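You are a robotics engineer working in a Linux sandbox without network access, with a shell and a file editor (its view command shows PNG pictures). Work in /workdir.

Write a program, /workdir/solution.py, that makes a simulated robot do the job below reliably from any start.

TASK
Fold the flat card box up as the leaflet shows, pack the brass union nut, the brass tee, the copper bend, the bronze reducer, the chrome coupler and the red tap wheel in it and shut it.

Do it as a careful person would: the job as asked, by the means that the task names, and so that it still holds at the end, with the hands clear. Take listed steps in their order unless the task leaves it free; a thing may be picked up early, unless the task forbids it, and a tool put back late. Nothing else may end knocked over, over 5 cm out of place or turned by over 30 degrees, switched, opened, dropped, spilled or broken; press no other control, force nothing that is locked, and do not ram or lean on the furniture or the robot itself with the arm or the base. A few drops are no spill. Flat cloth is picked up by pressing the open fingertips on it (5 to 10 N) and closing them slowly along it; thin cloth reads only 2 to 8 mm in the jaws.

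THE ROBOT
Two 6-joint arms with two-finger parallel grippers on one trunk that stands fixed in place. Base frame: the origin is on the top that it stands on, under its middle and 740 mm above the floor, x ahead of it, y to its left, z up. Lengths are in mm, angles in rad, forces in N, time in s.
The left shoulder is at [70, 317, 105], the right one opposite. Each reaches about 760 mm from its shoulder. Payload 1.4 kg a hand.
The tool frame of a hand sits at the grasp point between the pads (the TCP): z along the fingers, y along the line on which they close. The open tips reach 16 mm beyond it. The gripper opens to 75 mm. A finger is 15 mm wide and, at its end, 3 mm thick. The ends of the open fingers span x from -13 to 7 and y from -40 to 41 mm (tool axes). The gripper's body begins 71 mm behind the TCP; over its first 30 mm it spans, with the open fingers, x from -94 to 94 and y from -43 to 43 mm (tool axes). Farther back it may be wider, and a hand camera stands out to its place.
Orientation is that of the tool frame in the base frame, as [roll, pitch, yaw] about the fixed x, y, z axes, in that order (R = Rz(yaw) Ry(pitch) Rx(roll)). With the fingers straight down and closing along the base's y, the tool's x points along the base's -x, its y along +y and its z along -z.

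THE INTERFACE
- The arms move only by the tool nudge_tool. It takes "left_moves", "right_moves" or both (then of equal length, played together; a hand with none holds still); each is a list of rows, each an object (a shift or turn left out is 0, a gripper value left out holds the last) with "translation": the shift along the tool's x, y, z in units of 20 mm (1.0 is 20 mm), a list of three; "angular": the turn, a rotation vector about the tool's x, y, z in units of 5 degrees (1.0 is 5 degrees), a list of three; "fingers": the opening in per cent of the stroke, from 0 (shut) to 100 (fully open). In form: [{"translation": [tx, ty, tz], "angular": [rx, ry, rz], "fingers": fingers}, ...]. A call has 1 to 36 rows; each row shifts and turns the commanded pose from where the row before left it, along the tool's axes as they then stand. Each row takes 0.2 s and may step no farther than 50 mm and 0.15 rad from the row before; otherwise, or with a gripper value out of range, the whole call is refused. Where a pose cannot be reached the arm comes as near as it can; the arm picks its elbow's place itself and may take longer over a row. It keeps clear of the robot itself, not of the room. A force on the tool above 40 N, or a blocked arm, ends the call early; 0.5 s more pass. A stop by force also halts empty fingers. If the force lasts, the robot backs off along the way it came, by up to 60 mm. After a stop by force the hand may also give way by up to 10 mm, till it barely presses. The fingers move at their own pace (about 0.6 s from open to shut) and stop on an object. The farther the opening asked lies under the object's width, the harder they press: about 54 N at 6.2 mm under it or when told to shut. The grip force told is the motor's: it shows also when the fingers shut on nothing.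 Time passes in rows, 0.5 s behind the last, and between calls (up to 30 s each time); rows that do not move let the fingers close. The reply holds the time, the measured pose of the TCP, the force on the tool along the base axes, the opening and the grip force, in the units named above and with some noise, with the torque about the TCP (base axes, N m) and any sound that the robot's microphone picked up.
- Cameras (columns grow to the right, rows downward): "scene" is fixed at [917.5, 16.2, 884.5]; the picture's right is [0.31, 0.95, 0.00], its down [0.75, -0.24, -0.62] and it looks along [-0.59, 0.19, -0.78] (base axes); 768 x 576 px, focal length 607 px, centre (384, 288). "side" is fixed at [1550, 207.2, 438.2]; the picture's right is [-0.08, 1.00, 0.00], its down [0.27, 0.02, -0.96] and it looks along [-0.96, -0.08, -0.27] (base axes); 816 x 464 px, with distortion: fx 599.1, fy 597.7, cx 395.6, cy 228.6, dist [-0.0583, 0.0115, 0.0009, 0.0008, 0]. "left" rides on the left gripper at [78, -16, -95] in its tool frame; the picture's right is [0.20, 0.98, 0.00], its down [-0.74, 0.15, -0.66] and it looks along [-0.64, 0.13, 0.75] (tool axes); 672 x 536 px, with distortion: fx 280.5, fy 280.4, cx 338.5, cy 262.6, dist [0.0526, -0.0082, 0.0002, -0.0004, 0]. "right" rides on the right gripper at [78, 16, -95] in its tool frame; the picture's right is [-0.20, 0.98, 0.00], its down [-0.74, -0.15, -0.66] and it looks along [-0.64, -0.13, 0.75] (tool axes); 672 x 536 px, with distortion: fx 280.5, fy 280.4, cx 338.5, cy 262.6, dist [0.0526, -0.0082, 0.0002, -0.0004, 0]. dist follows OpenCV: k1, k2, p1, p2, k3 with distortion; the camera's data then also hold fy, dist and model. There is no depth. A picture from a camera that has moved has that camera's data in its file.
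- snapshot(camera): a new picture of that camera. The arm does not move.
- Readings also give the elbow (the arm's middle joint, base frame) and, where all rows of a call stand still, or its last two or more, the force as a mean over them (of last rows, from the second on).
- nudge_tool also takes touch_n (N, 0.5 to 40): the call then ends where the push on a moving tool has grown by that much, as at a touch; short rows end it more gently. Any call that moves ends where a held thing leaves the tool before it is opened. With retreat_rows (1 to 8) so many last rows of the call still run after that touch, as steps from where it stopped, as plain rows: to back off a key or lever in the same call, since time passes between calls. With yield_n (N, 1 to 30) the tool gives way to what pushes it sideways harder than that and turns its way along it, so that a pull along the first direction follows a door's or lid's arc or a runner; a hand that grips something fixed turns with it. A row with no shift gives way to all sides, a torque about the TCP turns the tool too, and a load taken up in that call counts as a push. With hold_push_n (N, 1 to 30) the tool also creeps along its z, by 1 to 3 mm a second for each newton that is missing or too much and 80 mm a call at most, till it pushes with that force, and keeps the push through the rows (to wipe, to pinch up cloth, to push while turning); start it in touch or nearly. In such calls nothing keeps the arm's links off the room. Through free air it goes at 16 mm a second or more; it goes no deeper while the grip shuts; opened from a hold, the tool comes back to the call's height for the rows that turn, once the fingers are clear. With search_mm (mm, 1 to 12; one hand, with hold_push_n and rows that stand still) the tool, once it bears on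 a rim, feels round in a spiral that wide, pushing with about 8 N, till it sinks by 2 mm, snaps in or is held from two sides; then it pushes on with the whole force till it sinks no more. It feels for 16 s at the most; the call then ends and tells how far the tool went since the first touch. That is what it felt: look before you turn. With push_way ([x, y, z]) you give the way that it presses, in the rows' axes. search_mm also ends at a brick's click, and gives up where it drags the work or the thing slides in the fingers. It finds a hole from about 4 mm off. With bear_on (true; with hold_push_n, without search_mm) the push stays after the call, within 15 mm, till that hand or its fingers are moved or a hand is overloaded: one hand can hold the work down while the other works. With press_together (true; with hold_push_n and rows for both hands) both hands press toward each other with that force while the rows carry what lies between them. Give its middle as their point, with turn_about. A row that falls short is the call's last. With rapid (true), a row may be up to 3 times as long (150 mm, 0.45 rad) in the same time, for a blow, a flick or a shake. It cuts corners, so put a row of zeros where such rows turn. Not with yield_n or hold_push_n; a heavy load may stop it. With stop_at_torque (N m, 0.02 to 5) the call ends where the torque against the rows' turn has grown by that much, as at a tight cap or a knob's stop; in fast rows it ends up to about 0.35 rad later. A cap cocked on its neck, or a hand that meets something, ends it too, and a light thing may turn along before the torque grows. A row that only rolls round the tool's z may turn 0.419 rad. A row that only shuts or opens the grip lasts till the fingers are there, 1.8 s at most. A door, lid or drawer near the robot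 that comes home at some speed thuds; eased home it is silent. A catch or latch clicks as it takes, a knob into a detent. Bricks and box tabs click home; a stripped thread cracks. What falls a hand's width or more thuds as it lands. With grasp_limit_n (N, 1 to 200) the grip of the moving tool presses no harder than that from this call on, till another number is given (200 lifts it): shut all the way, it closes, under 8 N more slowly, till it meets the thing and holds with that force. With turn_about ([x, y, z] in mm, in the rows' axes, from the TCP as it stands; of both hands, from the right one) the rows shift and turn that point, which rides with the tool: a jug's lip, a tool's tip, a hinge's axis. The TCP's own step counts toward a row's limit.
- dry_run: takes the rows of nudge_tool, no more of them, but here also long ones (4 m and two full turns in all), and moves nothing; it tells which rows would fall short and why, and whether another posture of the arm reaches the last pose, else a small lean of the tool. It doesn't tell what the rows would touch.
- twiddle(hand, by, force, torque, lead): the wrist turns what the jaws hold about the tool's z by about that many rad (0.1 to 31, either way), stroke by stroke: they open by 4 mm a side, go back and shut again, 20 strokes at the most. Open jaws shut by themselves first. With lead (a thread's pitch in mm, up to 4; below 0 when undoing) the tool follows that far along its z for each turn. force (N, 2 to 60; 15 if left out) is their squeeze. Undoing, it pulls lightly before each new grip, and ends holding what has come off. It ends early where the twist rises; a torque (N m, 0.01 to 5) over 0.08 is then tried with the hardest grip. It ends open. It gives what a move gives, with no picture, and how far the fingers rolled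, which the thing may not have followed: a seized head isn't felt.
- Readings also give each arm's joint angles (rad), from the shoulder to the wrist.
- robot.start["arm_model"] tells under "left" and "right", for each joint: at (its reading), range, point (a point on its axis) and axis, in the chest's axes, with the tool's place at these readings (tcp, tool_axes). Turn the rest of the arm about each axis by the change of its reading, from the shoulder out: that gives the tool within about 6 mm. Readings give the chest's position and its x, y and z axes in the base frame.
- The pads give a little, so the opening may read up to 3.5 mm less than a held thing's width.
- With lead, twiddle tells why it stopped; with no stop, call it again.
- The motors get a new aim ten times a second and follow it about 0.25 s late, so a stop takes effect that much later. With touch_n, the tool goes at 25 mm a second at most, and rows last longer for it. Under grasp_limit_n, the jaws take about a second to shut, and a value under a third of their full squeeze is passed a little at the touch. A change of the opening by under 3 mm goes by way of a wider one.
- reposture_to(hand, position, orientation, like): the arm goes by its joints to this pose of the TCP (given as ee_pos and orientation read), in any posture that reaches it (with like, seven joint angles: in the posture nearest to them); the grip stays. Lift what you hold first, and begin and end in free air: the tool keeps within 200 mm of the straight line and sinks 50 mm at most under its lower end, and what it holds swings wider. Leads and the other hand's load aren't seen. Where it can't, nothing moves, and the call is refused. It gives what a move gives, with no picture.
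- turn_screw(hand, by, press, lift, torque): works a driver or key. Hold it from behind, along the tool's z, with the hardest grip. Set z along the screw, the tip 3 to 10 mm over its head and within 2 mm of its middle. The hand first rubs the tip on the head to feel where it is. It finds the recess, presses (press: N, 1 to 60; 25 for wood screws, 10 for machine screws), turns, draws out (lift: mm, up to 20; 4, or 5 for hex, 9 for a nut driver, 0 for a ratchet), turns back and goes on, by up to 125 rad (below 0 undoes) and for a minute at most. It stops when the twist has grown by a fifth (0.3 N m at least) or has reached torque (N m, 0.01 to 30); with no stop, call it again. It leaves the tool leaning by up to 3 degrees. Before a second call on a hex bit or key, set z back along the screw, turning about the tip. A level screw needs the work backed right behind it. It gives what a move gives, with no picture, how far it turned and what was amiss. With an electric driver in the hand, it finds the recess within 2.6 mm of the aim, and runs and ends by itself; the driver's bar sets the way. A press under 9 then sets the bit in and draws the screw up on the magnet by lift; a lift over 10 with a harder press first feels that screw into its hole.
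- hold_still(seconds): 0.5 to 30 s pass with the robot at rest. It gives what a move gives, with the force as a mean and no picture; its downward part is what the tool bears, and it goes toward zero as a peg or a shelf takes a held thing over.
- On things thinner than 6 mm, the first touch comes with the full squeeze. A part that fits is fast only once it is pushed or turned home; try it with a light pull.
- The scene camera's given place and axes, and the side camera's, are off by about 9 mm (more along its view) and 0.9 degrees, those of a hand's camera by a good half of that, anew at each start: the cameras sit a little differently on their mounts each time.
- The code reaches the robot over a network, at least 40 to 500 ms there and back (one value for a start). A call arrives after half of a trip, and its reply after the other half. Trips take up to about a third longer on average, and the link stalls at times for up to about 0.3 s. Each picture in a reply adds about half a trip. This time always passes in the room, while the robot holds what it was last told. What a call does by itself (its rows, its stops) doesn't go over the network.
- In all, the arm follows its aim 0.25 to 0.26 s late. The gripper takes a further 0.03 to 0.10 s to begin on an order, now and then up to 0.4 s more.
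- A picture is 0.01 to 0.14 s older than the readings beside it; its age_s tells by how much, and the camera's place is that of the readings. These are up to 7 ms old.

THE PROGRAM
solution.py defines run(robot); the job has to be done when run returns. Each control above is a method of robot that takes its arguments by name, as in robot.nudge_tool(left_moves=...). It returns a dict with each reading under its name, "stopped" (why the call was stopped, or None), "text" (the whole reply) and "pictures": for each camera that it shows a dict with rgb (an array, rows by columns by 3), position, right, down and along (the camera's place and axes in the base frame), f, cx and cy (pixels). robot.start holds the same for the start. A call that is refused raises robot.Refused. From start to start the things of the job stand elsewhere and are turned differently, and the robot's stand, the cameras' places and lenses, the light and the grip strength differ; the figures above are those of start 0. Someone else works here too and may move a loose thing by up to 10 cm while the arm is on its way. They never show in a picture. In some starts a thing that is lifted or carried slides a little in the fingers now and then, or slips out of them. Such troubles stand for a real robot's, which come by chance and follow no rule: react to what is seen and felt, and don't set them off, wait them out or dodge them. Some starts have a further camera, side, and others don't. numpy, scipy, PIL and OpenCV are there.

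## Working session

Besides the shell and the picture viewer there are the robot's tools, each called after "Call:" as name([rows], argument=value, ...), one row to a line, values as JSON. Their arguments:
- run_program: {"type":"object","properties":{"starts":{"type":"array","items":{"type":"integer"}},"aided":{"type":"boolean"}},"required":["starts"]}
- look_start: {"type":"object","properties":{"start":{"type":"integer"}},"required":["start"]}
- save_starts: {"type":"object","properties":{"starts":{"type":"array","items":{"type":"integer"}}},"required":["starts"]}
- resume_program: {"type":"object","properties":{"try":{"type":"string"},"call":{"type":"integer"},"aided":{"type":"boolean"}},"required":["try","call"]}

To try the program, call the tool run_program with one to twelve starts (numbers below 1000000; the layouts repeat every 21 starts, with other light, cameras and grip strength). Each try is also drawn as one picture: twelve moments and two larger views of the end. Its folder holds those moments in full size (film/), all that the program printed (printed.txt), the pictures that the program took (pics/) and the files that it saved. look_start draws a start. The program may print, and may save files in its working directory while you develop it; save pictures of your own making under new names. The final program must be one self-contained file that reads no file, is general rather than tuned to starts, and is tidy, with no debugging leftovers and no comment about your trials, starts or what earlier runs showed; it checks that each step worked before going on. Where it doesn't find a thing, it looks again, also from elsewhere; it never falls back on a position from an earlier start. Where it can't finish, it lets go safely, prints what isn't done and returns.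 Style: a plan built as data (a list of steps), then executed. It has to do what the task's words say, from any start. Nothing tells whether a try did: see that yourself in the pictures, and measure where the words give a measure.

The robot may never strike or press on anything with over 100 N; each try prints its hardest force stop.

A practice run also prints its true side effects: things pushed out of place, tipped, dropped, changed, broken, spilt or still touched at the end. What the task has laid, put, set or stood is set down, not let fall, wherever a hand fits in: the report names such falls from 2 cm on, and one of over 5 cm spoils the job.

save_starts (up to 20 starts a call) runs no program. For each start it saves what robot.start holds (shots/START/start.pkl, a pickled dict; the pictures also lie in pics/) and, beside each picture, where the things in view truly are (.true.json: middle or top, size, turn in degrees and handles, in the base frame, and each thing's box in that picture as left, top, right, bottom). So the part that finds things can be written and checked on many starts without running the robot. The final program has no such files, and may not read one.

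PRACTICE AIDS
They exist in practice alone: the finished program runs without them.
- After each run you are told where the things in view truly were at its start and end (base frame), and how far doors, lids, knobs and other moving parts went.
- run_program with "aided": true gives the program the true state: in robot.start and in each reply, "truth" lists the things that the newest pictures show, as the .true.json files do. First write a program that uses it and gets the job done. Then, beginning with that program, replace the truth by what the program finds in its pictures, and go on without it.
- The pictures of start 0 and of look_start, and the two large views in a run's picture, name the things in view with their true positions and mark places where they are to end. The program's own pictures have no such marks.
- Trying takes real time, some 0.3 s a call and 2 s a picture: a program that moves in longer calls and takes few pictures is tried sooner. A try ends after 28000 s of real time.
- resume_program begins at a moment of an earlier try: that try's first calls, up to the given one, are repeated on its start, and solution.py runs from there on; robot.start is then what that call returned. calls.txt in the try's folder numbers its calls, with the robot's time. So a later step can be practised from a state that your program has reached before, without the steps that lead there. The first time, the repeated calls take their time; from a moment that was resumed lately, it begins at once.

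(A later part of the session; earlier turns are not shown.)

Call:
run_program(starts=[5000,5001,5002,5003,5004,5005,5006,5007,5008])

```text
start 5000: the program ran to its end; ended at 920 s after 483 calls; force stops 0; side effects: none; picture: runs/090_start5000/film.png
truly, at the start (base frame, mm): flat card box middle [251.0, 76.0, 2.0], turned 38.0 degrees; brass union nut middle [429.0, 251.0, 12.0], turned -39.0 degrees; flat card box inside top [250.0, 77.0, 3.0], turned 38.0 degrees; brass tee middle [476.0, 211.0, 14.0], turned -39.0 degrees; copper bend middle [531.0, 168.0, 13.0], turned -39.0 degrees; bronze reducer middle [473.0, 306.0, 14.0], turned -39.0 degrees; chrome coupler middle [521.0, 267.0, 14.0], turned -39.0 degrees; red tap wheel middle [569.0, 228.0, 13.0], turned -39.0 degrees; fittings tray middle [501.0, 242.0, 6.0], turned -39.0 degrees; flat card box right back ear middle [289.0, 221.0, 2.0], turned to 0.0 degrees (shut 90.0, open 0.0); flat card box right side middle [345.0, 149.0, 2.0], turned to 0.0 degrees (shut 90.0, open 0.0); flat card box right lid wing middle [226.0, 285.0, 2.0], turned to 0.0 degrees (shut 90.0, open 0.0); pink t-shirt middle [326.0, 487.0, 35.0], its own corners (two of the hem, then the upper outer ends) [[380.0, 427.0, 2.0], [313.0, 468.0, 1.0], [384.0, 568.0, 1.0], [317.0, 393.0, 3.0]], the middle of its top edge [298.0, 589.0, 2.0], 17% lying open; flat card box right front ear middle [403.0, 74.0, 2.0], turned to -0.0 degrees (shut 90.0, open 0.0); flat card box back wall middle [195.0, 148.0, 2.0], turned to -0.0 degrees (shut 90.0, open 0.0); flat card box inner wall middle [339.0, -37.0, 2.0], turned to 0.0 degrees (shut 90.0, open 0.0)
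truly, at the end (base frame, mm): flat card box middle [270.0, 5.0, 2.0], turned 1.0 degrees; brass union nut middle [216.0, 23.0, 11.0], turned -144.0 degrees; flat card box inside top [270.0, 7.0, 3.0], turned 1.0 degrees; brass tee middle [266.0, 32.0, 13.0], turned -88.0 degrees; copper bend middle [319.0, 25.0, 12.0], turned -88.0 degrees; bronze reducer middle [216.0, -18.0, 13.0], turned -149.0 degrees; chrome coupler middle [270.0, -19.0, 13.0], turned -93.0 degrees; red tap wheel middle [324.0, -12.0, 12.0], turned -133.0 degrees; pink t-shirt middle [326.0, 487.0, 35.0], its own corners (two of the hem, then the upper outer ends) [[380.0, 427.0, 2.0], [313.0, 468.0, 1.0], [384.0, 568.0, 1.0], [317.0, 393.0, 3.0]], the middle of its top edge [298.0, 589.0, 2.0], 17% lying open; fittings tray middle [501.0, 238.0, 6.0], turned -40.0 degrees; flat card box right back ear middle [339.0, 71.0, 24.0], turned to 93.3 degrees (shut 90.0, open 0.0); flat card box back wall middle [268.0, 75.0, 24.0], turned to 87.9 degrees (shut 90.0, open 0.0); flat card box wall top middle [271.0, -61.0, 47.0], turned to 87.6 degrees (shut 90.0, open 0.0); flat card box right front ear middle [339.0, -59.0, 24.0], turned to 89.6 degrees (shut 90.0, open 0.0); flat card box front wall middle [271.0, -64.0, 24.0], turned to 89.3 degrees (shut 90.0, open 0.0); flat card box left back ear middle [197.0, 68.0, 24.0], turned to 93.0 degrees (shut 90.0, open 0.0)
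truly, parts that move: flat card box right back ear turns from 90 (shut) to 0 (open) degrees: 0 at the start, -0.9 to 172 on the way, 93.3 at the end; flat card box right side turns from 90 (shut) to 0 (open) degrees: 0 at the start, 0 to 134.7 on the way, 89.1 at the end; flat card box right lid wing turns from 90 (shut) to 0 (open) degrees: 0 at the start, 0 to 167.8 on the way, 94.8 at the end; flat card box right front ear turns from 90 (shut) to 0 (open) degrees: -0 at the start, -0.9 to 144 on the way, 89.6 at the end; flat card box back wall turns from 90 (shut) to 0 (open) degrees: -0 at the start, -1.7 to 90.9 on the way, 87.9 at the end; flat card box inner wall turns from 90 (shut) to 0 (open) degrees: 0 at the start, 0 to 110.2 on the way, 91.5 at the end; flat card box wall top turns from 90 (shut) to 0 (open) degrees: -0 at the start, -0 to 98.5 on the way, 87.6 at the end; flat card box lid turns from 90 (shut) to 0 (open) degrees: -0 at the start, -1.2 to 95.1 on the way, 95.1 at the end
The box is folded, packed and shut.

start 5001: the program ran to its end; ended at 953 s after 483 calls; force stops 0; side effects: none; picture: runs/090_start5001/film.png
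truly, at the start (base frame, mm): flat card box middle [226.0, 109.0, 2.0], turned 52.0 degrees; brass union nut middle [406.0, 317.0, 12.0], turned -44.0 degrees; flat card box inside top [225.0, 110.0, 3.0], turned 52.0 degrees; brass tee middle [449.0, 272.0, 14.0], turned -44.0 degrees; copper bend middle [501.0, 225.0, 13.0], turned -44.0 degrees; bronze reducer middle [455.0, 367.0, 14.0], turned -44.0 degrees; chrome coupler middle [499.0, 324.0, 14.0], turned -44.0 degrees; red tap wheel middle [544.0, 280.0, 13.0], turned -44.0 degrees; fittings tray middle [477.0, 301.0, 6.0], turned -44.0 degrees; flat card box right side middle [300.0, 203.0, 2.0], turned to 0.0 degrees (shut 90.0, open 0.0); flat card box right front ear middle [374.0, 145.0, 2.0], turned to -0.0 degrees (shut 90.0, open 0.0); flat card box right back ear middle [228.0, 259.0, 2.0], turned to 0.0 degrees (shut 90.0, open 0.0); pink t-shirt middle [326.0, 487.0, 35.0], its own corners (two of the hem, then the upper outer ends) [[380.0, 427.0, 2.0], [313.0, 468.0, 1.0], [384.0, 568.0, 1.0], [317.0, 393.0, 3.0]], the middle of its top edge [298.0, 589.0, 2.0], 17% lying open; flat card box right lid wing middle [150.0, 306.0, 2.0], turned to 0.0 degrees (shut 90.0, open 0.0); flat card box front wall middle [299.0, 52.0, 2.0], turned to -0.0 degrees (shut 90.0, open 0.0); flat card box wall top middle [319.0, 37.0, 2.0], turned to -0.0 degrees (shut 90.0, open 0.0)
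truly, at the end (base frame, mm): flat card box middle [261.0, 2.0, 2.0], turned 0.0 degrees; brass union nut middle [208.0, 23.0, 11.0], turned -149.0 degrees; flat card box inside top [261.0, 3.0, 3.0], turned 0.0 degrees; brass tee middle [259.0, 28.0, 13.0], turned -88.0 degrees; copper bend middle [311.0, 22.0, 12.0], turned -88.0 degrees; bronze reducer middle [209.0, -21.0, 13.0], turned -149.0 degrees; chrome coupler middle [259.0, -21.0, 13.0], turned -89.0 degrees; red tap wheel middle [310.0, -21.0, 12.0], turned -142.0 degrees; pink t-shirt middle [326.0, 487.0, 35.0], its own corners (two of the hem, then the upper outer ends) [[380.0, 427.0, 2.0], [313.0, 468.0, 1.0], [384.0, 568.0, 1.0], [317.0, 393.0, 3.0]], the middle of its top edge [298.0, 589.0, 2.0], 17% lying open; fittings tray middle [479.0, 296.0, 6.0], turned -44.0 degrees; flat card box right back ear middle [331.0, 67.0, 24.0], turned to 93.1 degrees (shut 90.0, open 0.0); flat card box back wall middle [260.0, 72.0, 24.0], turned to 87.9 degrees (shut 90.0, open 0.0); flat card box right front ear middle [329.0, -64.0, 24.0], turned to 89.6 degrees (shut 90.0, open 0.0); flat card box wall top middle [261.0, -64.0, 47.0], turned to 88.9 degrees (shut 90.0, open 0.0); flat card box front wall middle [261.0, -68.0, 24.0], turned to 89.3 degrees (shut 90.0, open 0.0); flat card box left back ear middle [189.0, 65.0, 24.0], turned to 93.1 degrees (shut 90.0, open 0.0)
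truly, parts that move: flat card box right side turns from 90 (shut) to 0 (open) degrees: 0 at the start, 0 to 135 on the way, 89.3 at the end; flat card box right front ear turns from 90 (shut) to 0 (open) degrees: -0 at the start, -1.4 to 150.2 on the way, 89.6 at the end; flat card box right back ear turns from 90 (shut) to 0 (open) degrees: 0 at the start, -1.4 to 172 on the way, 93.1 at the end; flat card box right lid wing turns from 90 (shut) to 0 (open) degrees: 0 at the start, 0 to 163 on the way, 92.8 at the end; flat card box front wall turns from 90 (shut) to 0 (open) degrees: -0 at the start, -0.3 to 91.6 on the way, 89.3 at the end; flat card box wall top turns from 90 (shut) to 0 (open) degrees: -0 at the start, -0 to 98 on the way, 88.9 at the end; flat card box left front ear turns from 90 (shut) to 0 (open) degrees: -0 at the start, -8.6 to 149.8 on the way, 89.6 at the end; flat card box back wall turns from 90 (shut) to 0 (open) degrees: -0 at the start, -3.7 to 90.9 on the way, 87.9 at the end
The box is folded, packed and shut.

start 5002: the program ran to its end; ended at 905 s after 490 calls; force stops 0; side effects: none; picture: runs/090_start5002/film.png
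truly, at the start (base frame, mm): flat card box middle [222.0, 78.0, 2.0], turned 48.0 degrees; brass union nut middle [567.0, 377.0, 12.0], turned -166.0 degrees; flat card box inside top [221.0, 79.0, 3.0], turned 48.0 degrees; brass tee middle [507.0, 363.0, 14.0], turned -166.0 degrees; copper bend middle [439.0, 344.0, 13.0], turned -166.0 degrees; bronze reducer middle [584.0, 309.0, 14.0], turned -166.0 degrees; chrome coupler middle [524.0, 293.0, 14.0], turned -166.0 degrees; red tap wheel middle [464.0, 278.0, 13.0], turned -166.0 degrees; pink t-shirt middle [325.0, 488.0, 34.0], its own corners (two of the hem, then the upper outer ends) [[380.0, 427.0, 2.0], [313.0, 468.0, 1.0], [384.0, 568.0, 1.0], [317.0, 393.0, 3.0]], the middle of its top edge [298.0, 589.0, 2.0], 17% lying open; flat card box inner wall middle [329.0, -17.0, 2.0], turned to 0.0 degrees (shut 90.0, open 0.0); flat card box left front ear middle [213.0, -73.0, 2.0], turned to -0.0 degrees (shut 90.0, open 0.0); flat card box wall top middle [310.0, 0.0, 2.0], turned to -0.0 degrees (shut 90.0, open 0.0); flat card box front wall middle [290.0, 17.0, 2.0], turned to -0.0 degrees (shut 90.0, open 0.0); flat card box right lid wing middle [160.0, 280.0, 2.0], turned to 0.0 degrees (shut 90.0, open 0.0); flat card box left side middle [142.0, -10.0, 2.0], turned to 0.0 degrees (shut 90.0, open 0.0); flat card box right back ear middle [234.0, 228.0, 2.0], turned to 0.0 degrees (shut 90.0, open 0.0)
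truly, at the end (base frame, mm): flat card box middle [261.0, -5.0, 2.0], turned 1.0 degrees; brass union nut middle [207.0, 19.0, 11.0], turned 90.0 degrees; flat card box inside top [261.0, -3.0, 3.0], turned 1.0 degrees; brass tee middle [265.0, 20.0, 13.0], turned 99.0 degrees; copper bend middle [312.0, 24.0, 12.0], turned 94.0 degrees; bronze reducer middle [208.0, -26.0, 13.0], turned 91.0 degrees; chrome coupler middle [257.0, -19.0, 13.0], turned 90.0 degrees; red tap wheel middle [309.0, -28.0, 12.0], turned 90.0 degrees; pink t-shirt middle [325.0, 488.0, 34.0], its own corners (two of the hem, then the upper outer ends) [[380.0, 427.0, 2.0], [313.0, 468.0, 1.0], [384.0, 568.0, 1.0], [317.0, 393.0, 3.0]], the middle of its top edge [298.0, 589.0, 2.0], 17% lying open; fittings tray middle [524.0, 308.0, 6.0], turned -163.0 degrees; flat card box right back ear middle [331.0, 61.0, 24.0], turned to 92.3 degrees (shut 90.0, open 0.0); flat card box right front ear middle [329.0, -70.0, 24.0], turned to 89.6 degrees (shut 90.0, open 0.0); flat card box wall top middle [261.0, -71.0, 47.0], turned to 87.2 degrees (shut 90.0, open 0.0); flat card box back wall middle [260.0, 65.0, 24.0], turned to 87.7 degrees (shut 90.0, open 0.0); flat card box front wall middle [261.0, -74.0, 24.0], turned to 89.3 degrees (shut 90.0, open 0.0); flat card box inner wall middle [261.0, -67.0, 25.0], turned to 91.9 degrees (shut 90.0, open 0.0)
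truly, parts that move: flat card box inner wall turns from 90 (shut) to 0 (open) degrees: 0 at the start, 0 to 109 on the way, 91.9 at the end; flat card box left front ear turns from 90 (shut) to 0 (open) degrees: -0 at the start, -8.8 to 147.7 on the way, 89.6 at the end; flat card box wall top turns from 90 (shut) to 0 (open) degrees: -0 at the start, -0 to 98.4 on the way, 87.2 at the end; flat card box front wall turns from 90 (shut) to 0 (open) degrees: -0 at the start, -0.3 to 91.5 on the way, 89.3 at the end; flat card box right lid wing turns from 90 (shut) to 0 (open) degrees: 0 at the start, 0 to 168 on the way, 94.8 at the end; flat card box left side turns from 90 (shut) to 0 (open) degrees: 0 at the start, 0 to 138.7 on the way, 89.2 at the end; flat card box right back ear turns from 90 (shut) to 0 (open) degrees: 0 at the start, -1.2 to 172 on the way, 92.3 at the end; flat card box right front ear turns from 90 (shut) to 0 (open) degrees: -0 at the start, -2.5 to 151.3 on the way, 89.6 at the end
The box is folded, packed and shut.

start 5003: the program ran to its end; ended at 855 s after 511 calls; force stops 0; side effects: none; picture: runs/090_start5003/film.png
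truly, at the start (base frame, mm): flat card box middle [237.0, 87.0, 2.0], turned 55.0 degrees; brass union nut middle [442.0, 268.0, 12.0], turned -14.0 degrees; flat card box inside top [235.0, 88.0, 3.0], turned 55.0 degrees; brass tee middle [502.0, 252.0, 14.0], turned -14.0 degrees; copper bend middle [570.0, 237.0, 13.0], turned -14.0 degrees; bronze reducer middle [459.0, 336.0, 14.0], turned -14.0 degrees; chrome coupler middle [519.0, 321.0, 14.0], turned -14.0 degrees; red tap wheel middle [579.0, 307.0, 13.0], turned -14.0 degrees; pink t-shirt middle [323.0, 491.0, 33.0], its own corners (two of the hem, then the upper outer ends) [[380.0, 427.0, 2.0], [313.0, 468.0, 1.0], [384.0, 568.0, 1.0], [317.0, 393.0, 3.0]], the middle of its top edge [299.0, 590.0, 2.0], 17% lying open; flat card box left front ear middle [246.0, -65.0, 2.0], turned to -0.0 degrees (shut 90.0, open 0.0); flat card box inner wall middle [354.0, 5.0, 2.0], turned to 0.0 degrees (shut 90.0, open 0.0); flat card box wall top middle [333.0, 19.0, 2.0], turned to -0.0 degrees (shut 90.0, open 0.0); flat card box right lid wing middle [150.0, 280.0, 2.0], turned to 0.0 degrees (shut 90.0, open 0.0); flat card box front wall middle [312.0, 34.0, 2.0], turned to -0.0 degrees (shut 90.0, open 0.0); flat card box left side middle [168.0, -11.0, 2.0], turned to 0.0 degrees (shut 90.0, open 0.0); flat card box right back ear middle [230.0, 236.0, 2.0], turned to 0.0 degrees (shut 90.0, open 0.0)
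truly, at the end (base frame, mm): flat card box middle [267.0, 4.0, 2.0], turned 1.0 degrees; brass union nut middle [213.0, 22.0, 11.0], turned 147.0 degrees; flat card box inside top [267.0, 6.0, 3.0], turned 1.0 degrees; brass tee middle [264.0, 31.0, 13.0], turned -89.0 degrees; copper bend middle [314.0, 21.0, 12.0], turned -91.0 degrees; bronze reducer middle [215.0, -29.0, 13.0], turned -146.0 degrees; chrome coupler middle [264.0, -22.0, 13.0], turned -88.0 degrees; red tap wheel middle [315.0, -18.0, 12.0], turned -110.0 degrees; pink t-shirt middle [323.0, 491.0, 33.0], its own corners (two of the hem, then the upper outer ends) [[380.0, 427.0, 2.0], [313.0, 468.0, 1.0], [384.0, 568.0, 1.0], [317.0, 393.0, 3.0]], the middle of its top edge [299.0, 590.0, 2.0], 17% lying open; fittings tray middle [514.0, 282.0, 6.0], turned -12.0 degrees; flat card box right back ear middle [337.0, 69.0, 24.0], turned to 94.7 degrees (shut 90.0, open 0.0); flat card box back wall middle [266.0, 74.0, 24.0], turned to 88.1 degrees (shut 90.0, open 0.0); flat card box wall top middle [269.0, -62.0, 47.0], turned to 87.2 degrees (shut 90.0, open 0.0); flat card box right front ear middle [337.0, -60.0, 24.0], turned to 89.6 degrees (shut 90.0, open 0.0); flat card box left back ear middle [195.0, 67.0, 24.0], turned to 94.6 degrees (shut 90.0, open 0.0); flat card box front wall middle [269.0, -65.0, 24.0], turned to 89.3 degrees (shut 90.0, open 0.0)
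truly, parts that move: flat card box left front ear turns from 90 (shut) to 0 (open) degrees: -0 at the start, -2.9 to 148.4 on the way, 89.6 at the end; flat card box inner wall turns from 90 (shut) to 0 (open) degrees: 0 at the start, 0 to 110.3 on the way, 91.9 at the end; flat card box wall top turns from 90 (shut) to 0 (open) degrees: -0 at the start, -0 to 98 on the way, 87.2 at the end; flat card box right lid wing turns from 90 (shut) to 0 (open) degrees: 0 at the start, 0 to 163.3 on the way, 91.8 at the end; flat card box front wall turns from 90 (shut) to 0 (open) degrees: -0 at the start, -0.3 to 92.2 on the way, 89.3 at the end; flat card box left side turns from 90 (shut) to 0 (open) degrees: 0 at the start, 0 to 135.8 on the way, 89.1 at the end; flat card box right back ear turns from 90 (shut) to 0 (open) degrees: 0 at the start, -0.9 to 172 on the way, 94.7 at the end; flat card box right side turns from 90 (shut) to 0 (open) degrees: 0 at the start, 0 to 134.7 on the way, 89.1 at the end
Trouble in the step 'pack the brass union nut': stopped in row 1 (left hand): the held thing left the tool; the commanded pose is now the measured one.
The box is folded, packed and shut.

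start 5004: the program ran to its end; ended at 1014 s after 503 calls; force stops 0; side effects: none; picture: runs/090_start5004/film.png
truly, at the start (base frame, mm): flat card box middle [213.0, 71.0, 2.0], turned 32.0 degrees; brass union nut middle [608.0, 348.0, 12.0], turned 157.0 degrees; flat card box inside top [212.0, 73.0, 3.0], turned 32.0 degrees; brass tee middle [552.0, 374.0, 14.0], turned 157.0 degrees; copper bend middle [487.0, 401.0, 13.0], turned 156.0 degrees; bronze reducer middle [580.0, 284.0, 14.0], turned 157.0 degrees; chrome coupler middle [523.0, 309.0, 14.0], turned 157.0 degrees; red tap wheel middle [466.0, 333.0, 13.0], turned 157.0 degrees; pink t-shirt middle [323.0, 490.0, 33.0], its own corners (two of the hem, then the upper outer ends) [[380.0, 427.0, 2.0], [313.0, 468.0, 1.0], [384.0, 568.0, 1.0], [317.0, 393.0, 3.0]], the middle of its top edge [298.0, 589.0, 2.0], 17% lying open; flat card box inner wall middle [288.0, -51.0, 2.0], turned to 0.0 degrees (shut 90.0, open 0.0); flat card box wall top middle [275.0, -29.0, 2.0], turned to -0.0 degrees (shut 90.0, open 0.0); flat card box front wall middle [261.0, -7.0, 2.0], turned to -0.0 degrees (shut 90.0, open 0.0); flat card box right lid wing middle [210.0, 282.0, 2.0], turned to 0.0 degrees (shut 90.0, open 0.0); flat card box left front ear middle [161.0, -71.0, 2.0], turned to -0.0 degrees (shut 90.0, open 0.0); flat card box lid flap middle [76.0, 293.0, 2.0], turned to 0.0 degrees (shut 90.0, open 0.0); flat card box right front ear middle [364.0, 54.0, 2.0], turned to -0.0 degrees (shut 90.0, open 0.0)
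truly, at the end (base frame, mm): flat card box middle [266.0, 6.0, 2.0], turned 2.0 degrees; brass union nut middle [213.0, 32.0, 11.0], turned 51.0 degrees; flat card box inside top [266.0, 7.0, 3.0], turned 2.0 degrees; brass tee middle [264.0, 33.0, 13.0], turned 91.0 degrees; copper bend middle [319.0, 37.0, 12.0], turned 91.0 degrees; bronze reducer middle [210.0, -13.0, 13.0], turned 58.0 degrees; chrome coupler middle [264.0, -16.0, 13.0], turned 92.0 degrees; red tap wheel middle [317.0, -14.0, 12.0], turned 53.0 degrees; pink t-shirt middle [323.0, 490.0, 33.0], its own corners (two of the hem, then the upper outer ends) [[380.0, 427.0, 2.0], [313.0, 468.0, 1.0], [384.0, 568.0, 1.0], [317.0, 393.0, 3.0]], the middle of its top edge [298.0, 589.0, 2.0], 17% lying open; fittings tray middle [537.0, 330.0, 6.0], turned 157.0 degrees; flat card box right back ear middle [336.0, 73.0, 24.0], turned to 91.9 degrees (shut 90.0, open 0.0); flat card box back wall middle [264.0, 76.0, 24.0], turned to 87.9 degrees (shut 90.0, open 0.0); flat card box left back ear middle [193.0, 69.0, 24.0], turned to 91.8 degrees (shut 90.0, open 0.0); flat card box right lid wing middle [356.0, 13.0, 26.0], turned to 96.3 degrees (shut 90.0, open 0.0); flat card box wall top middle [268.0, -60.0, 47.0], turned to 88.8 degrees (shut 90.0, open 0.0); flat card box right side middle [363.0, 8.0, 24.0], turned to 89.8 degrees (shut 90.0, open 0.0)
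truly, parts that move: flat card box inner wall turns from 90 (shut) to 0 (open) degrees: 0 at the start, 0 to 109 on the way, 91.4 at the end; flat card box wall top turns from 90 (shut) to 0 (open) degrees: -0 at the start, -0 to 100.6 on the way, 88.8 at the end; flat card box front wall turns from 90 (shut) to 0 (open) degrees: -0 at the start, -0.7 to 91.4 on the way, 89.4 at the end; flat card box right lid wing turns from 90 (shut) to 0 (open) degrees: 0 at the start, 0 to 169.2 on the way, 96.3 at the end; flat card box left front ear turns from 90 (shut) to 0 (open) degrees: -0 at the start, -14.9 to 150.9 on the way, 89.6 at the end; flat card box lid flap turns from 90 (shut) to 0 (open) degrees: 0 at the start, 0 to 108.4 on the way, 83.3 at the end; flat card box right front ear turns from 90 (shut) to 0 (open) degrees: -0 at the start, -1.7 to 150.8 on the way, 89.6 at the end; flat card box right back ear turns from 90 (shut) to 0 (open) degrees: 0 at the start, -1.3 to 172 on the way, 91.9 at the end
The box is folded, packed and shut.

start 5005: the program ran to its end; ended at 828 s after 490 calls; force stops 0; side effects: none; picture: runs/090_start5005/film.png
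truly, at the start (base frame, mm): flat card box middle [224.0, 87.0, 2.0], turned 27.0 degrees; brass union nut middle [450.0, 295.0, 12.0], turned -51.0 degrees; flat card box inside top [223.0, 88.0, 3.0], turned 27.0 degrees; brass tee middle [488.0, 245.0, 14.0], turned -51.0 degrees; copper bend middle [533.0, 192.0, 13.0], turned -51.0 degrees; bronze reducer middle [504.0, 339.0, 14.0], turned -51.0 degrees; chrome coupler middle [543.0, 291.0, 14.0], turned -51.0 degrees; red tap wheel middle [582.0, 242.0, 13.0], turned -51.0 degrees; fittings tray middle [519.0, 270.0, 6.0], turned -51.0 degrees; flat card box right back ear middle [289.0, 222.0, 2.0], turned to 0.0 degrees (shut 90.0, open 0.0); flat card box right lid wing middle [240.0, 298.0, 2.0], turned to 0.0 degrees (shut 90.0, open 0.0); flat card box right side middle [331.0, 140.0, 2.0], turned to 0.0 degrees (shut 90.0, open 0.0); pink t-shirt middle [326.0, 487.0, 35.0], its own corners (two of the hem, then the upper outer ends) [[380.0, 427.0, 2.0], [313.0, 468.0, 1.0], [384.0, 568.0, 1.0], [317.0, 393.0, 3.0]], the middle of its top edge [298.0, 589.0, 2.0], 17% lying open; flat card box right front ear middle [373.0, 56.0, 2.0], turned to -0.0 degrees (shut 90.0, open 0.0); flat card box back wall middle [183.0, 169.0, 2.0], turned to -0.0 degrees (shut 90.0, open 0.0); flat card box lid middle [144.0, 246.0, 2.0], turned to -0.0 degrees (shut 90.0, open 0.0)
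truly, at the end (base frame, mm): flat card box middle [260.0, -5.0, 2.0], turned 1.0 degrees; brass union nut middle [208.0, 19.0, 11.0], turned -150.0 degrees; flat card box inside top [260.0, -3.0, 3.0], turned 1.0 degrees; brass tee middle [257.0, 22.0, 13.0], turned -90.0 degrees; copper bend middle [309.0, 15.0, 12.0], turned -90.0 degrees; bronze reducer middle [207.0, -26.0, 13.0], turned -148.0 degrees; chrome coupler middle [258.0, -25.0, 13.0], turned -178.0 degrees; red tap wheel middle [309.0, -25.0, 12.0], turned -149.0 degrees; pink t-shirt middle [326.0, 487.0, 35.0], its own corners (two of the hem, then the upper outer ends) [[380.0, 427.0, 2.0], [313.0, 468.0, 1.0], [384.0, 568.0, 1.0], [317.0, 393.0, 3.0]], the middle of its top edge [298.0, 589.0, 2.0], 17% lying open; fittings tray middle [519.0, 270.0, 6.0], turned -51.0 degrees; flat card box right back ear middle [330.0, 60.0, 24.0], turned to 94.1 degrees (shut 90.0, open 0.0); flat card box back wall middle [258.0, 65.0, 24.0], turned to 88.0 degrees (shut 90.0, open 0.0); flat card box wall top middle [261.0, -71.0, 47.0], turned to 87.7 degrees (shut 90.0, open 0.0); flat card box right front ear middle [329.0, -69.0, 24.0], turned to 89.6 degrees (shut 90.0, open 0.0); flat card box front wall middle [261.0, -74.0, 24.0], turned to 89.3 degrees (shut 90.0, open 0.0); flat card box inner wall middle [261.0, -67.0, 25.0], turned to 91.4 degrees (shut 90.0, open 0.0)
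truly, parts that move: flat card box right back ear turns from 90 (shut) to 0 (open) degrees: 0 at the start, -1.3 to 172 on the way, 94.1 at the end; flat card box right lid wing turns from 90 (shut) to 0 (open) degrees: 0 at the start, 0 to 168.1 on the way, 94.4 at the end; flat card box right side turns from 90 (shut) to 0 (open) degrees: 0 at the start, 0 to 135.2 on the way, 89.2 at the end; flat card box right front ear turns from 90 (shut) to 0 (open) degrees: -0 at the start, -1.8 to 149.6 on the way, 89.6 at the end; flat card box back wall turns from 90 (shut) to 0 (open) degrees: -0 at the start, -3.8 to 90.8 on the way, 88 at the end; flat card box lid turns from 90 (shut) to 0 (open) degrees: -0 at the start, -0.9 to 94.9 on the way, 94.9 at the end; flat card box inner wall turns from 90 (shut) to 0 (open) degrees: 0 at the start, 0 to 108.1 on the way, 91.4 at the end; flat card box lid flap turns from 90 (shut) to 0 (open) degrees: 0 at the start, 0 to 106.2 on the way, 84.8 at the end
The box is folded, packed and shut.

start 5006: the program ran to its end; ended at 944 s after 537 calls; force stops 0; side effects: none; picture: runs/090_start5006/film.png
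truly, at the start (base frame, mm): flat card box middle [207.0, 99.0, 2.0], turned 24.0 degrees; brass union nut middle [535.0, 226.0, 12.0], turned 146.0 degrees; flat card box inside top [206.0, 100.0, 3.0], turned 24.0 degrees; brass tee middle [484.0, 262.0, 14.0], turned 146.0 degrees; copper bend middle [425.0, 299.0, 13.0], turned 146.0 degrees; bronze reducer middle [496.0, 168.0, 14.0], turned 146.0 degrees; chrome coupler middle [444.0, 202.0, 14.0], turned 146.0 degrees; red tap wheel middle [393.0, 237.0, 13.0], turned 146.0 degrees; fittings tray middle [462.0, 229.0, 6.0], turned 146.0 degrees; flat card box right back ear middle [279.0, 230.0, 2.0], turned to 0.0 degrees (shut 90.0, open 0.0); flat card box right lid wing middle [234.0, 308.0, 2.0], turned to 0.0 degrees (shut 90.0, open 0.0); flat card box right side middle [316.0, 147.0, 2.0], turned to 0.0 degrees (shut 90.0, open 0.0); pink t-shirt middle [326.0, 487.0, 35.0], its own corners (two of the hem, then the upper outer ends) [[380.0, 427.0, 2.0], [313.0, 468.0, 1.0], [384.0, 568.0, 1.0], [317.0, 393.0, 3.0]], the middle of its top edge [298.0, 589.0, 2.0], 17% lying open; flat card box right front ear middle [354.0, 60.0, 2.0], turned to -0.0 degrees (shut 90.0, open 0.0); flat card box back wall middle [170.0, 183.0, 2.0], turned to -0.0 degrees (shut 90.0, open 0.0); flat card box lid middle [135.0, 262.0, 2.0], turned to -0.0 degrees (shut 90.0, open 0.0)
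truly, at the end (base frame, mm): flat card box middle [271.0, 9.0, 2.0], turned 1.0 degrees; brass union nut middle [216.0, 29.0, 11.0], turned 34.0 degrees; flat card box inside top [271.0, 11.0, 3.0], turned 1.0 degrees; brass tee middle [270.0, 31.0, 13.0], turned 93.0 degrees; copper bend middle [320.0, 38.0, 12.0], turned 93.0 degrees; bronze reducer middle [217.0, -15.0, 13.0], turned 28.0 degrees; chrome coupler middle [270.0, -14.0, 13.0], turned 94.0 degrees; red tap wheel middle [318.0, -10.0, 12.0], turned 45.0 degrees; pink t-shirt middle [326.0, 487.0, 35.0], its own corners (two of the hem, then the upper outer ends) [[380.0, 427.0, 2.0], [313.0, 468.0, 1.0], [384.0, 568.0, 1.0], [317.0, 393.0, 3.0]], the middle of its top edge [298.0, 589.0, 2.0], 17% lying open; fittings tray middle [480.0, 252.0, 6.0], turned 139.0 degrees; flat card box right back ear middle [341.0, 76.0, 24.0], turned to 89.7 degrees (shut 90.0, open 0.0); flat card box back wall middle [269.0, 79.0, 24.0], turned to 87.4 degrees (shut 90.0, open 0.0); flat card box left back ear middle [198.0, 73.0, 24.0], turned to 89.7 degrees (shut 90.0, open 0.0); flat card box right front ear middle [340.0, -56.0, 24.0], turned to 89.6 degrees (shut 90.0, open 0.0); flat card box wall top middle [272.0, -57.0, 47.0], turned to 87.1 degrees (shut 90.0, open 0.0); flat card box front wall middle [272.0, -61.0, 24.0], turned to 89.4 degrees (shut 90.0, open 0.0)
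truly, parts that move: flat card box right back ear turns from 90 (shut) to 0 (open) degrees: 0 at the start, 0 to 172 on the way, 89.7 at the end; flat card box right lid wing turns from 90 (shut) to 0 (open) degrees: 0 at the start, 0 to 165.7 on the way, 93.4 at the end; flat card box right side turns from 90 (shut) to 0 (open) degrees: 0 at the start, 0 to 128.6 on the way, 89.1 at the end; flat card box right front ear turns from 90 (shut) to 0 (open) degrees: -0 at the start, -0 to 147.5 on the way, 89.6 at the end; flat card box back wall turns from 90 (shut) to 0 (open) degrees: -0 at the start, -1.2 to 90.8 on the way, 87.4 at the end; flat card box lid turns from 90 (shut) to 0 (open) degrees: -0 at the start, -0.7 to 95.5 on the way, 95.5 at the end; flat card box inner wall turns from 90 (shut) to 0 (open) degrees: 0 at the start, 0 to 108.5 on the way, 92 at the end; flat card box lid flap turns from 90 (shut) to 0 (open) degrees: 0 at the start, 0 to 105.3 on the way, 84 at the end
Trouble in the step 'slide it to the table's edge': the blank does not come to the table's edge.
The box is folded, packed and shut.

start 5007: the program ran to its end; ended at 891 s after 485 calls; force stops 1, the hardest at 40 N; side effects: none; picture: runs/090_start5007/film.png
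truly, at the start (base frame, mm): flat card box middle [192.0, 91.0, 2.0], turned 50.0 degrees; brass union nut middle [486.0, 177.0, 12.0], turned 35.0 degrees; flat card box inside top [190.0, 92.0, 3.0], turned 50.0 degrees; brass tee middle [537.0, 211.0, 14.0], turned 35.0 degrees; copper bend middle [594.0, 253.0, 13.0], turned 35.0 degrees; bronze reducer middle [445.0, 234.0, 14.0], turned 35.0 degrees; chrome coupler middle [496.0, 270.0, 14.0], turned 35.0 degrees; red tap wheel middle [546.0, 305.0, 13.0], turned 35.0 degrees; fittings tray middle [514.0, 243.0, 6.0], turned 35.0 degrees; pink t-shirt middle [291.0, 452.0, 35.0], its own corners (two of the hem, then the upper outer ends) [[344.0, 392.0, 2.0], [278.0, 432.0, 1.0], [349.0, 533.0, 1.0], [282.0, 357.0, 3.0]], the middle of its top edge [263.0, 554.0, 2.0], 17% lying open; flat card box right side middle [267.0, 183.0, 2.0], turned to 0.0 degrees (shut 90.0, open 0.0); flat card box right front ear middle [340.0, 123.0, 2.0], turned to -0.0 degrees (shut 90.0, open 0.0); flat card box right back ear middle [197.0, 241.0, 2.0], turned to 0.0 degrees (shut 90.0, open 0.0); flat card box right lid wing middle [121.0, 290.0, 2.0], turned to 0.0 degrees (shut 90.0, open 0.0); flat card box front wall middle [262.0, 33.0, 2.0], turned to -0.0 degrees (shut 90.0, open 0.0); flat card box wall top middle [282.0, 16.0, 2.0], turned to -0.0 degrees (shut 90.0, open 0.0)
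truly, at the end (base frame, mm): flat card box middle [260.0, -4.0, 2.0], turned 1.0 degrees; brass union nut middle [205.0, 20.0, 11.0], turned -52.0 degrees; flat card box inside top [260.0, -3.0, 3.0], turned 1.0 degrees; brass tee middle [254.0, 22.0, 13.0], turned -90.0 degrees; copper bend middle [308.0, 13.0, 12.0], turned -92.0 degrees; bronze reducer middle [204.0, -32.0, 13.0], turned -40.0 degrees; chrome coupler middle [261.0, -28.0, 13.0], turned -91.0 degrees; red tap wheel middle [309.0, -28.0, 12.0], turned -72.0 degrees; pink t-shirt middle [291.0, 452.0, 35.0], its own corners (two of the hem, then the upper outer ends) [[344.0, 392.0, 2.0], [278.0, 432.0, 1.0], [349.0, 533.0, 1.0], [282.0, 357.0, 3.0]], the middle of its top edge [263.0, 554.0, 2.0], 17% lying open; fittings tray middle [519.0, 240.0, 6.0], turned 35.0 degrees; flat card box right back ear middle [330.0, 60.0, 24.0], turned to 97.5 degrees (shut 90.0, open 0.0); flat card box back wall middle [258.0, 65.0, 24.0], turned to 88.5 degrees (shut 90.0, open 0.0); flat card box right front ear middle [330.0, -68.0, 24.0], turned to 89.6 degrees (shut 90.0, open 0.0); flat card box wall top middle [262.0, -70.0, 47.0], turned to 82.3 degrees (shut 90.0, open 0.0); flat card box front wall middle [262.0, -74.0, 24.0], turned to 89.5 degrees (shut 90.0, open 0.0); flat card box inner wall middle [262.0, -67.0, 25.0], turned to 98.1 degrees (shut 90.0, open 0.0)
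truly, parts that move: flat card box right side turns from 90 (shut) to 0 (open) degrees: 0 at the start, 0 to 134.8 on the way, 88.8 at the end; flat card box right front ear turns from 90 (shut) to 0 (open) degrees: -0 at the start, -1.2 to 150.2 on the way, 89.6 at the end; flat card box right back ear turns from 90 (shut) to 0 (open) degrees: 0 at the start, -1.2 to 171.9 on the way, 97.5 at the end; flat card box right lid wing turns from 90 (shut) to 0 (open) degrees: 0 at the start, 0 to 167.9 on the way, 94.8 at the end; flat card box front wall turns from 90 (shut) to 0 (open) degrees: -0 at the start, -0.4 to 91.5 on the way, 89.5 at the end; flat card box wall top turns from 90 (shut) to 0 (open) degrees: -0 at the start, -0 to 99.1 on the way, 82.3 at the end; flat card box inner wall turns from 90 (shut) to 0 (open) degrees: 0 at the start, 0 to 108.7 on the way, 98.1 at the end; flat card box left front ear turns from 90 (shut) to 0 (open) degrees: -0 at the start, -7.3 to 147.8 on the way, 89.6 at the end
Trouble in the step 'press its tabs into the slots': stopped in row 9 (right hand): the force on the tool passed its limit at 40 N (the readings are from after the stop); the commanded pose is now the measured one.
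The box is folded, packed and shut.

start 5008: the program ran to its end; ended at 833 s after 489 calls; force stops 0; side effects: none; picture: runs/090_start5008/film.png
truly, at the start (base frame, mm): flat card box middle [214.0, 62.0, 2.0], turned 64.0 degrees; brass union nut middle [478.0, 380.0, 12.0], turned -125.0 degrees; flat card box inside top [213.0, 63.0, 3.0], turned 64.0 degrees; brass tee middle [442.0, 330.0, 14.0], turned -125.0 degrees; copper bend middle [403.0, 271.0, 13.0], turned -125.0 degrees; bronze reducer middle [536.0, 340.0, 14.0], turned -125.0 degrees; chrome coupler middle [501.0, 289.0, 14.0], turned -125.0 degrees; red tap wheel middle [466.0, 238.0, 13.0], turned -125.0 degrees; fittings tray middle [474.0, 307.0, 6.0], turned -125.0 degrees; pink t-shirt middle [291.0, 452.0, 35.0], its own corners (two of the hem, then the upper outer ends) [[344.0, 392.0, 2.0], [278.0, 432.0, 1.0], [349.0, 533.0, 1.0], [282.0, 357.0, 3.0]], the middle of its top edge [263.0, 554.0, 2.0], 17% lying open; flat card box right front ear middle [351.0, 127.0, 2.0], turned to -0.0 degrees (shut 90.0, open 0.0); flat card box right side middle [266.0, 169.0, 2.0], turned to 0.0 degrees (shut 90.0, open 0.0); flat card box right back ear middle [184.0, 209.0, 2.0], turned to 0.0 degrees (shut 90.0, open 0.0); flat card box left front ear middle [247.0, -86.0, 2.0], turned to -0.0 degrees (shut 90.0, open 0.0); flat card box front wall middle [297.0, 22.0, 2.0], turned to -0.0 degrees (shut 90.0, open 0.0); flat card box wall top middle [320.0, 10.0, 2.0], turned to -0.0 degrees (shut 90.0, open 0.0)
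truly, at the end (base frame, mm): flat card box middle [260.0, 2.0, 2.0], turned 0.0 degrees; brass union nut middle [210.0, 23.0, 11.0], turned 115.0 degrees; flat card box inside top [260.0, 4.0, 3.0], turned 0.0 degrees; brass tee middle [263.0, 25.0, 13.0], turned 90.0 degrees; copper bend middle [310.0, 21.0, 12.0], turned 177.0 degrees; bronze reducer middle [208.0, -24.0, 13.0], turned 145.0 degrees; chrome coupler middle [258.0, -28.0, 13.0], turned 178.0 degrees; red tap wheel middle [310.0, -22.0, 12.0], turned 147.0 degrees; pink t-shirt middle [291.0, 452.0, 35.0], its own corners (two of the hem, then the upper outer ends) [[344.0, 392.0, 2.0], [278.0, 432.0, 1.0], [349.0, 533.0, 1.0], [282.0, 357.0, 3.0]], the middle of its top edge [263.0, 554.0, 2.0], 17% lying open; fittings tray middle [474.0, 304.0, 6.0], turned -124.0 degrees; flat card box right back ear middle [332.0, 68.0, 24.0], turned to 90.2 degrees (shut 90.0, open 0.0); flat card box back wall middle [260.0, 72.0, 24.0], turned to 87.5 degrees (shut 90.0, open 0.0); flat card box right front ear middle [328.0, -64.0, 24.0], turned to 89.6 degrees (shut 90.0, open 0.0); flat card box wall top middle [260.0, -64.0, 47.0], turned to 88.2 degrees (shut 90.0, open 0.0); flat card box front wall middle [260.0, -67.0, 24.0], turned to 89.3 degrees (shut 90.0, open 0.0); flat card box inner wall middle [260.0, -60.0, 25.0], turned to 90.9 degrees (shut 90.0, open 0.0)
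truly, parts that move: flat card box right front ear turns from 90 (shut) to 0 (open) degrees: -0 at the start, -2 to 148.1 on the way, 89.6 at the end; flat card box right side turns from 90 (shut) to 0 (open) degrees: 0 at the start, 0 to 135.4 on the way, 89.2 at the end; flat card box right back ear turns from 90 (shut) to 0 (open) degrees: 0 at the start, -1.3 to 172 on the way, 90.2 at the end; flat card box left front ear turns from 90 (shut) to 0 (open) degrees: -0 at the start, -2.6 to 149.1 on the way, 89.6 at the end; flat card box front wall turns from 90 (shut) to 0 (open) degrees: -0 at the start, -0.3 to 91.8 on the way, 89.3 at the end; flat card box wall top turns from 90 (shut) to 0 (open) degrees: -0 at the start, -0 to 97.4 on the way, 88.2 at the end; flat card box inner wall turns from 90 (shut) to 0 (open) degrees: 0 at the start, 0 to 108.3 on the way, 90.9 at the end; flat card box right lid wing turns from 90 (shut) to 0 (open) degrees: 0 at the start, 0 to 168 on the way, 94.7 at the end
The box is folded, packed and shut.
```

```bash
cd /workdir && cmp solution.py prog_090.py && ls runs/090_start5007 runs/090_start5007/film && ls runs/090_start5007/pics | wc -l && cat runs/090_start5007/printed.txt
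```

```text
runs/090_start5007:
calls.txt
film
film.png
pics
printed.txt
solution.py

runs/090_start5007/film:
00_0s.png
01_42s.png
02_83s.png
03_136s.png
04_219s.png
05_339s.png
06_476s.png
07_598s.png
08_662s.png
09_744s.png
10_832s.png
11_891s.png
240
Trouble in the step 'press its tabs into the slots': stopped in row 9 (right hand): the force on the tool passed its limit at 40 N (the readings are from after the stop); the commanded pose is now the measured one.
The box is folded, packed and shut.
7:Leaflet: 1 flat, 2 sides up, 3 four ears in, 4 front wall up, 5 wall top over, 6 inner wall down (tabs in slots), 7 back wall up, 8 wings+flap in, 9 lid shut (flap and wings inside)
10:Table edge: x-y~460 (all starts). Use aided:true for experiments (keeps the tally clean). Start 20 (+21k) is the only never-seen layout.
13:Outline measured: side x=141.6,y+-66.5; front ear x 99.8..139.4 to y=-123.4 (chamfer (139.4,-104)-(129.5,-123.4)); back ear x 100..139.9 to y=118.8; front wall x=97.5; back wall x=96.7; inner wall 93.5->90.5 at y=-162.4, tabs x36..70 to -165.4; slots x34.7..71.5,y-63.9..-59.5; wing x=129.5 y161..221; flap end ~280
18:Table edge (start 0, measured): (x-y)/1.414=301.3. Table frame: u=(x+y)/1.414-254.6, v=301.3-(x-y)/1.414: left base (0,471), right base (-424,47), pole (-255,301), tray ~(325,150)
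```

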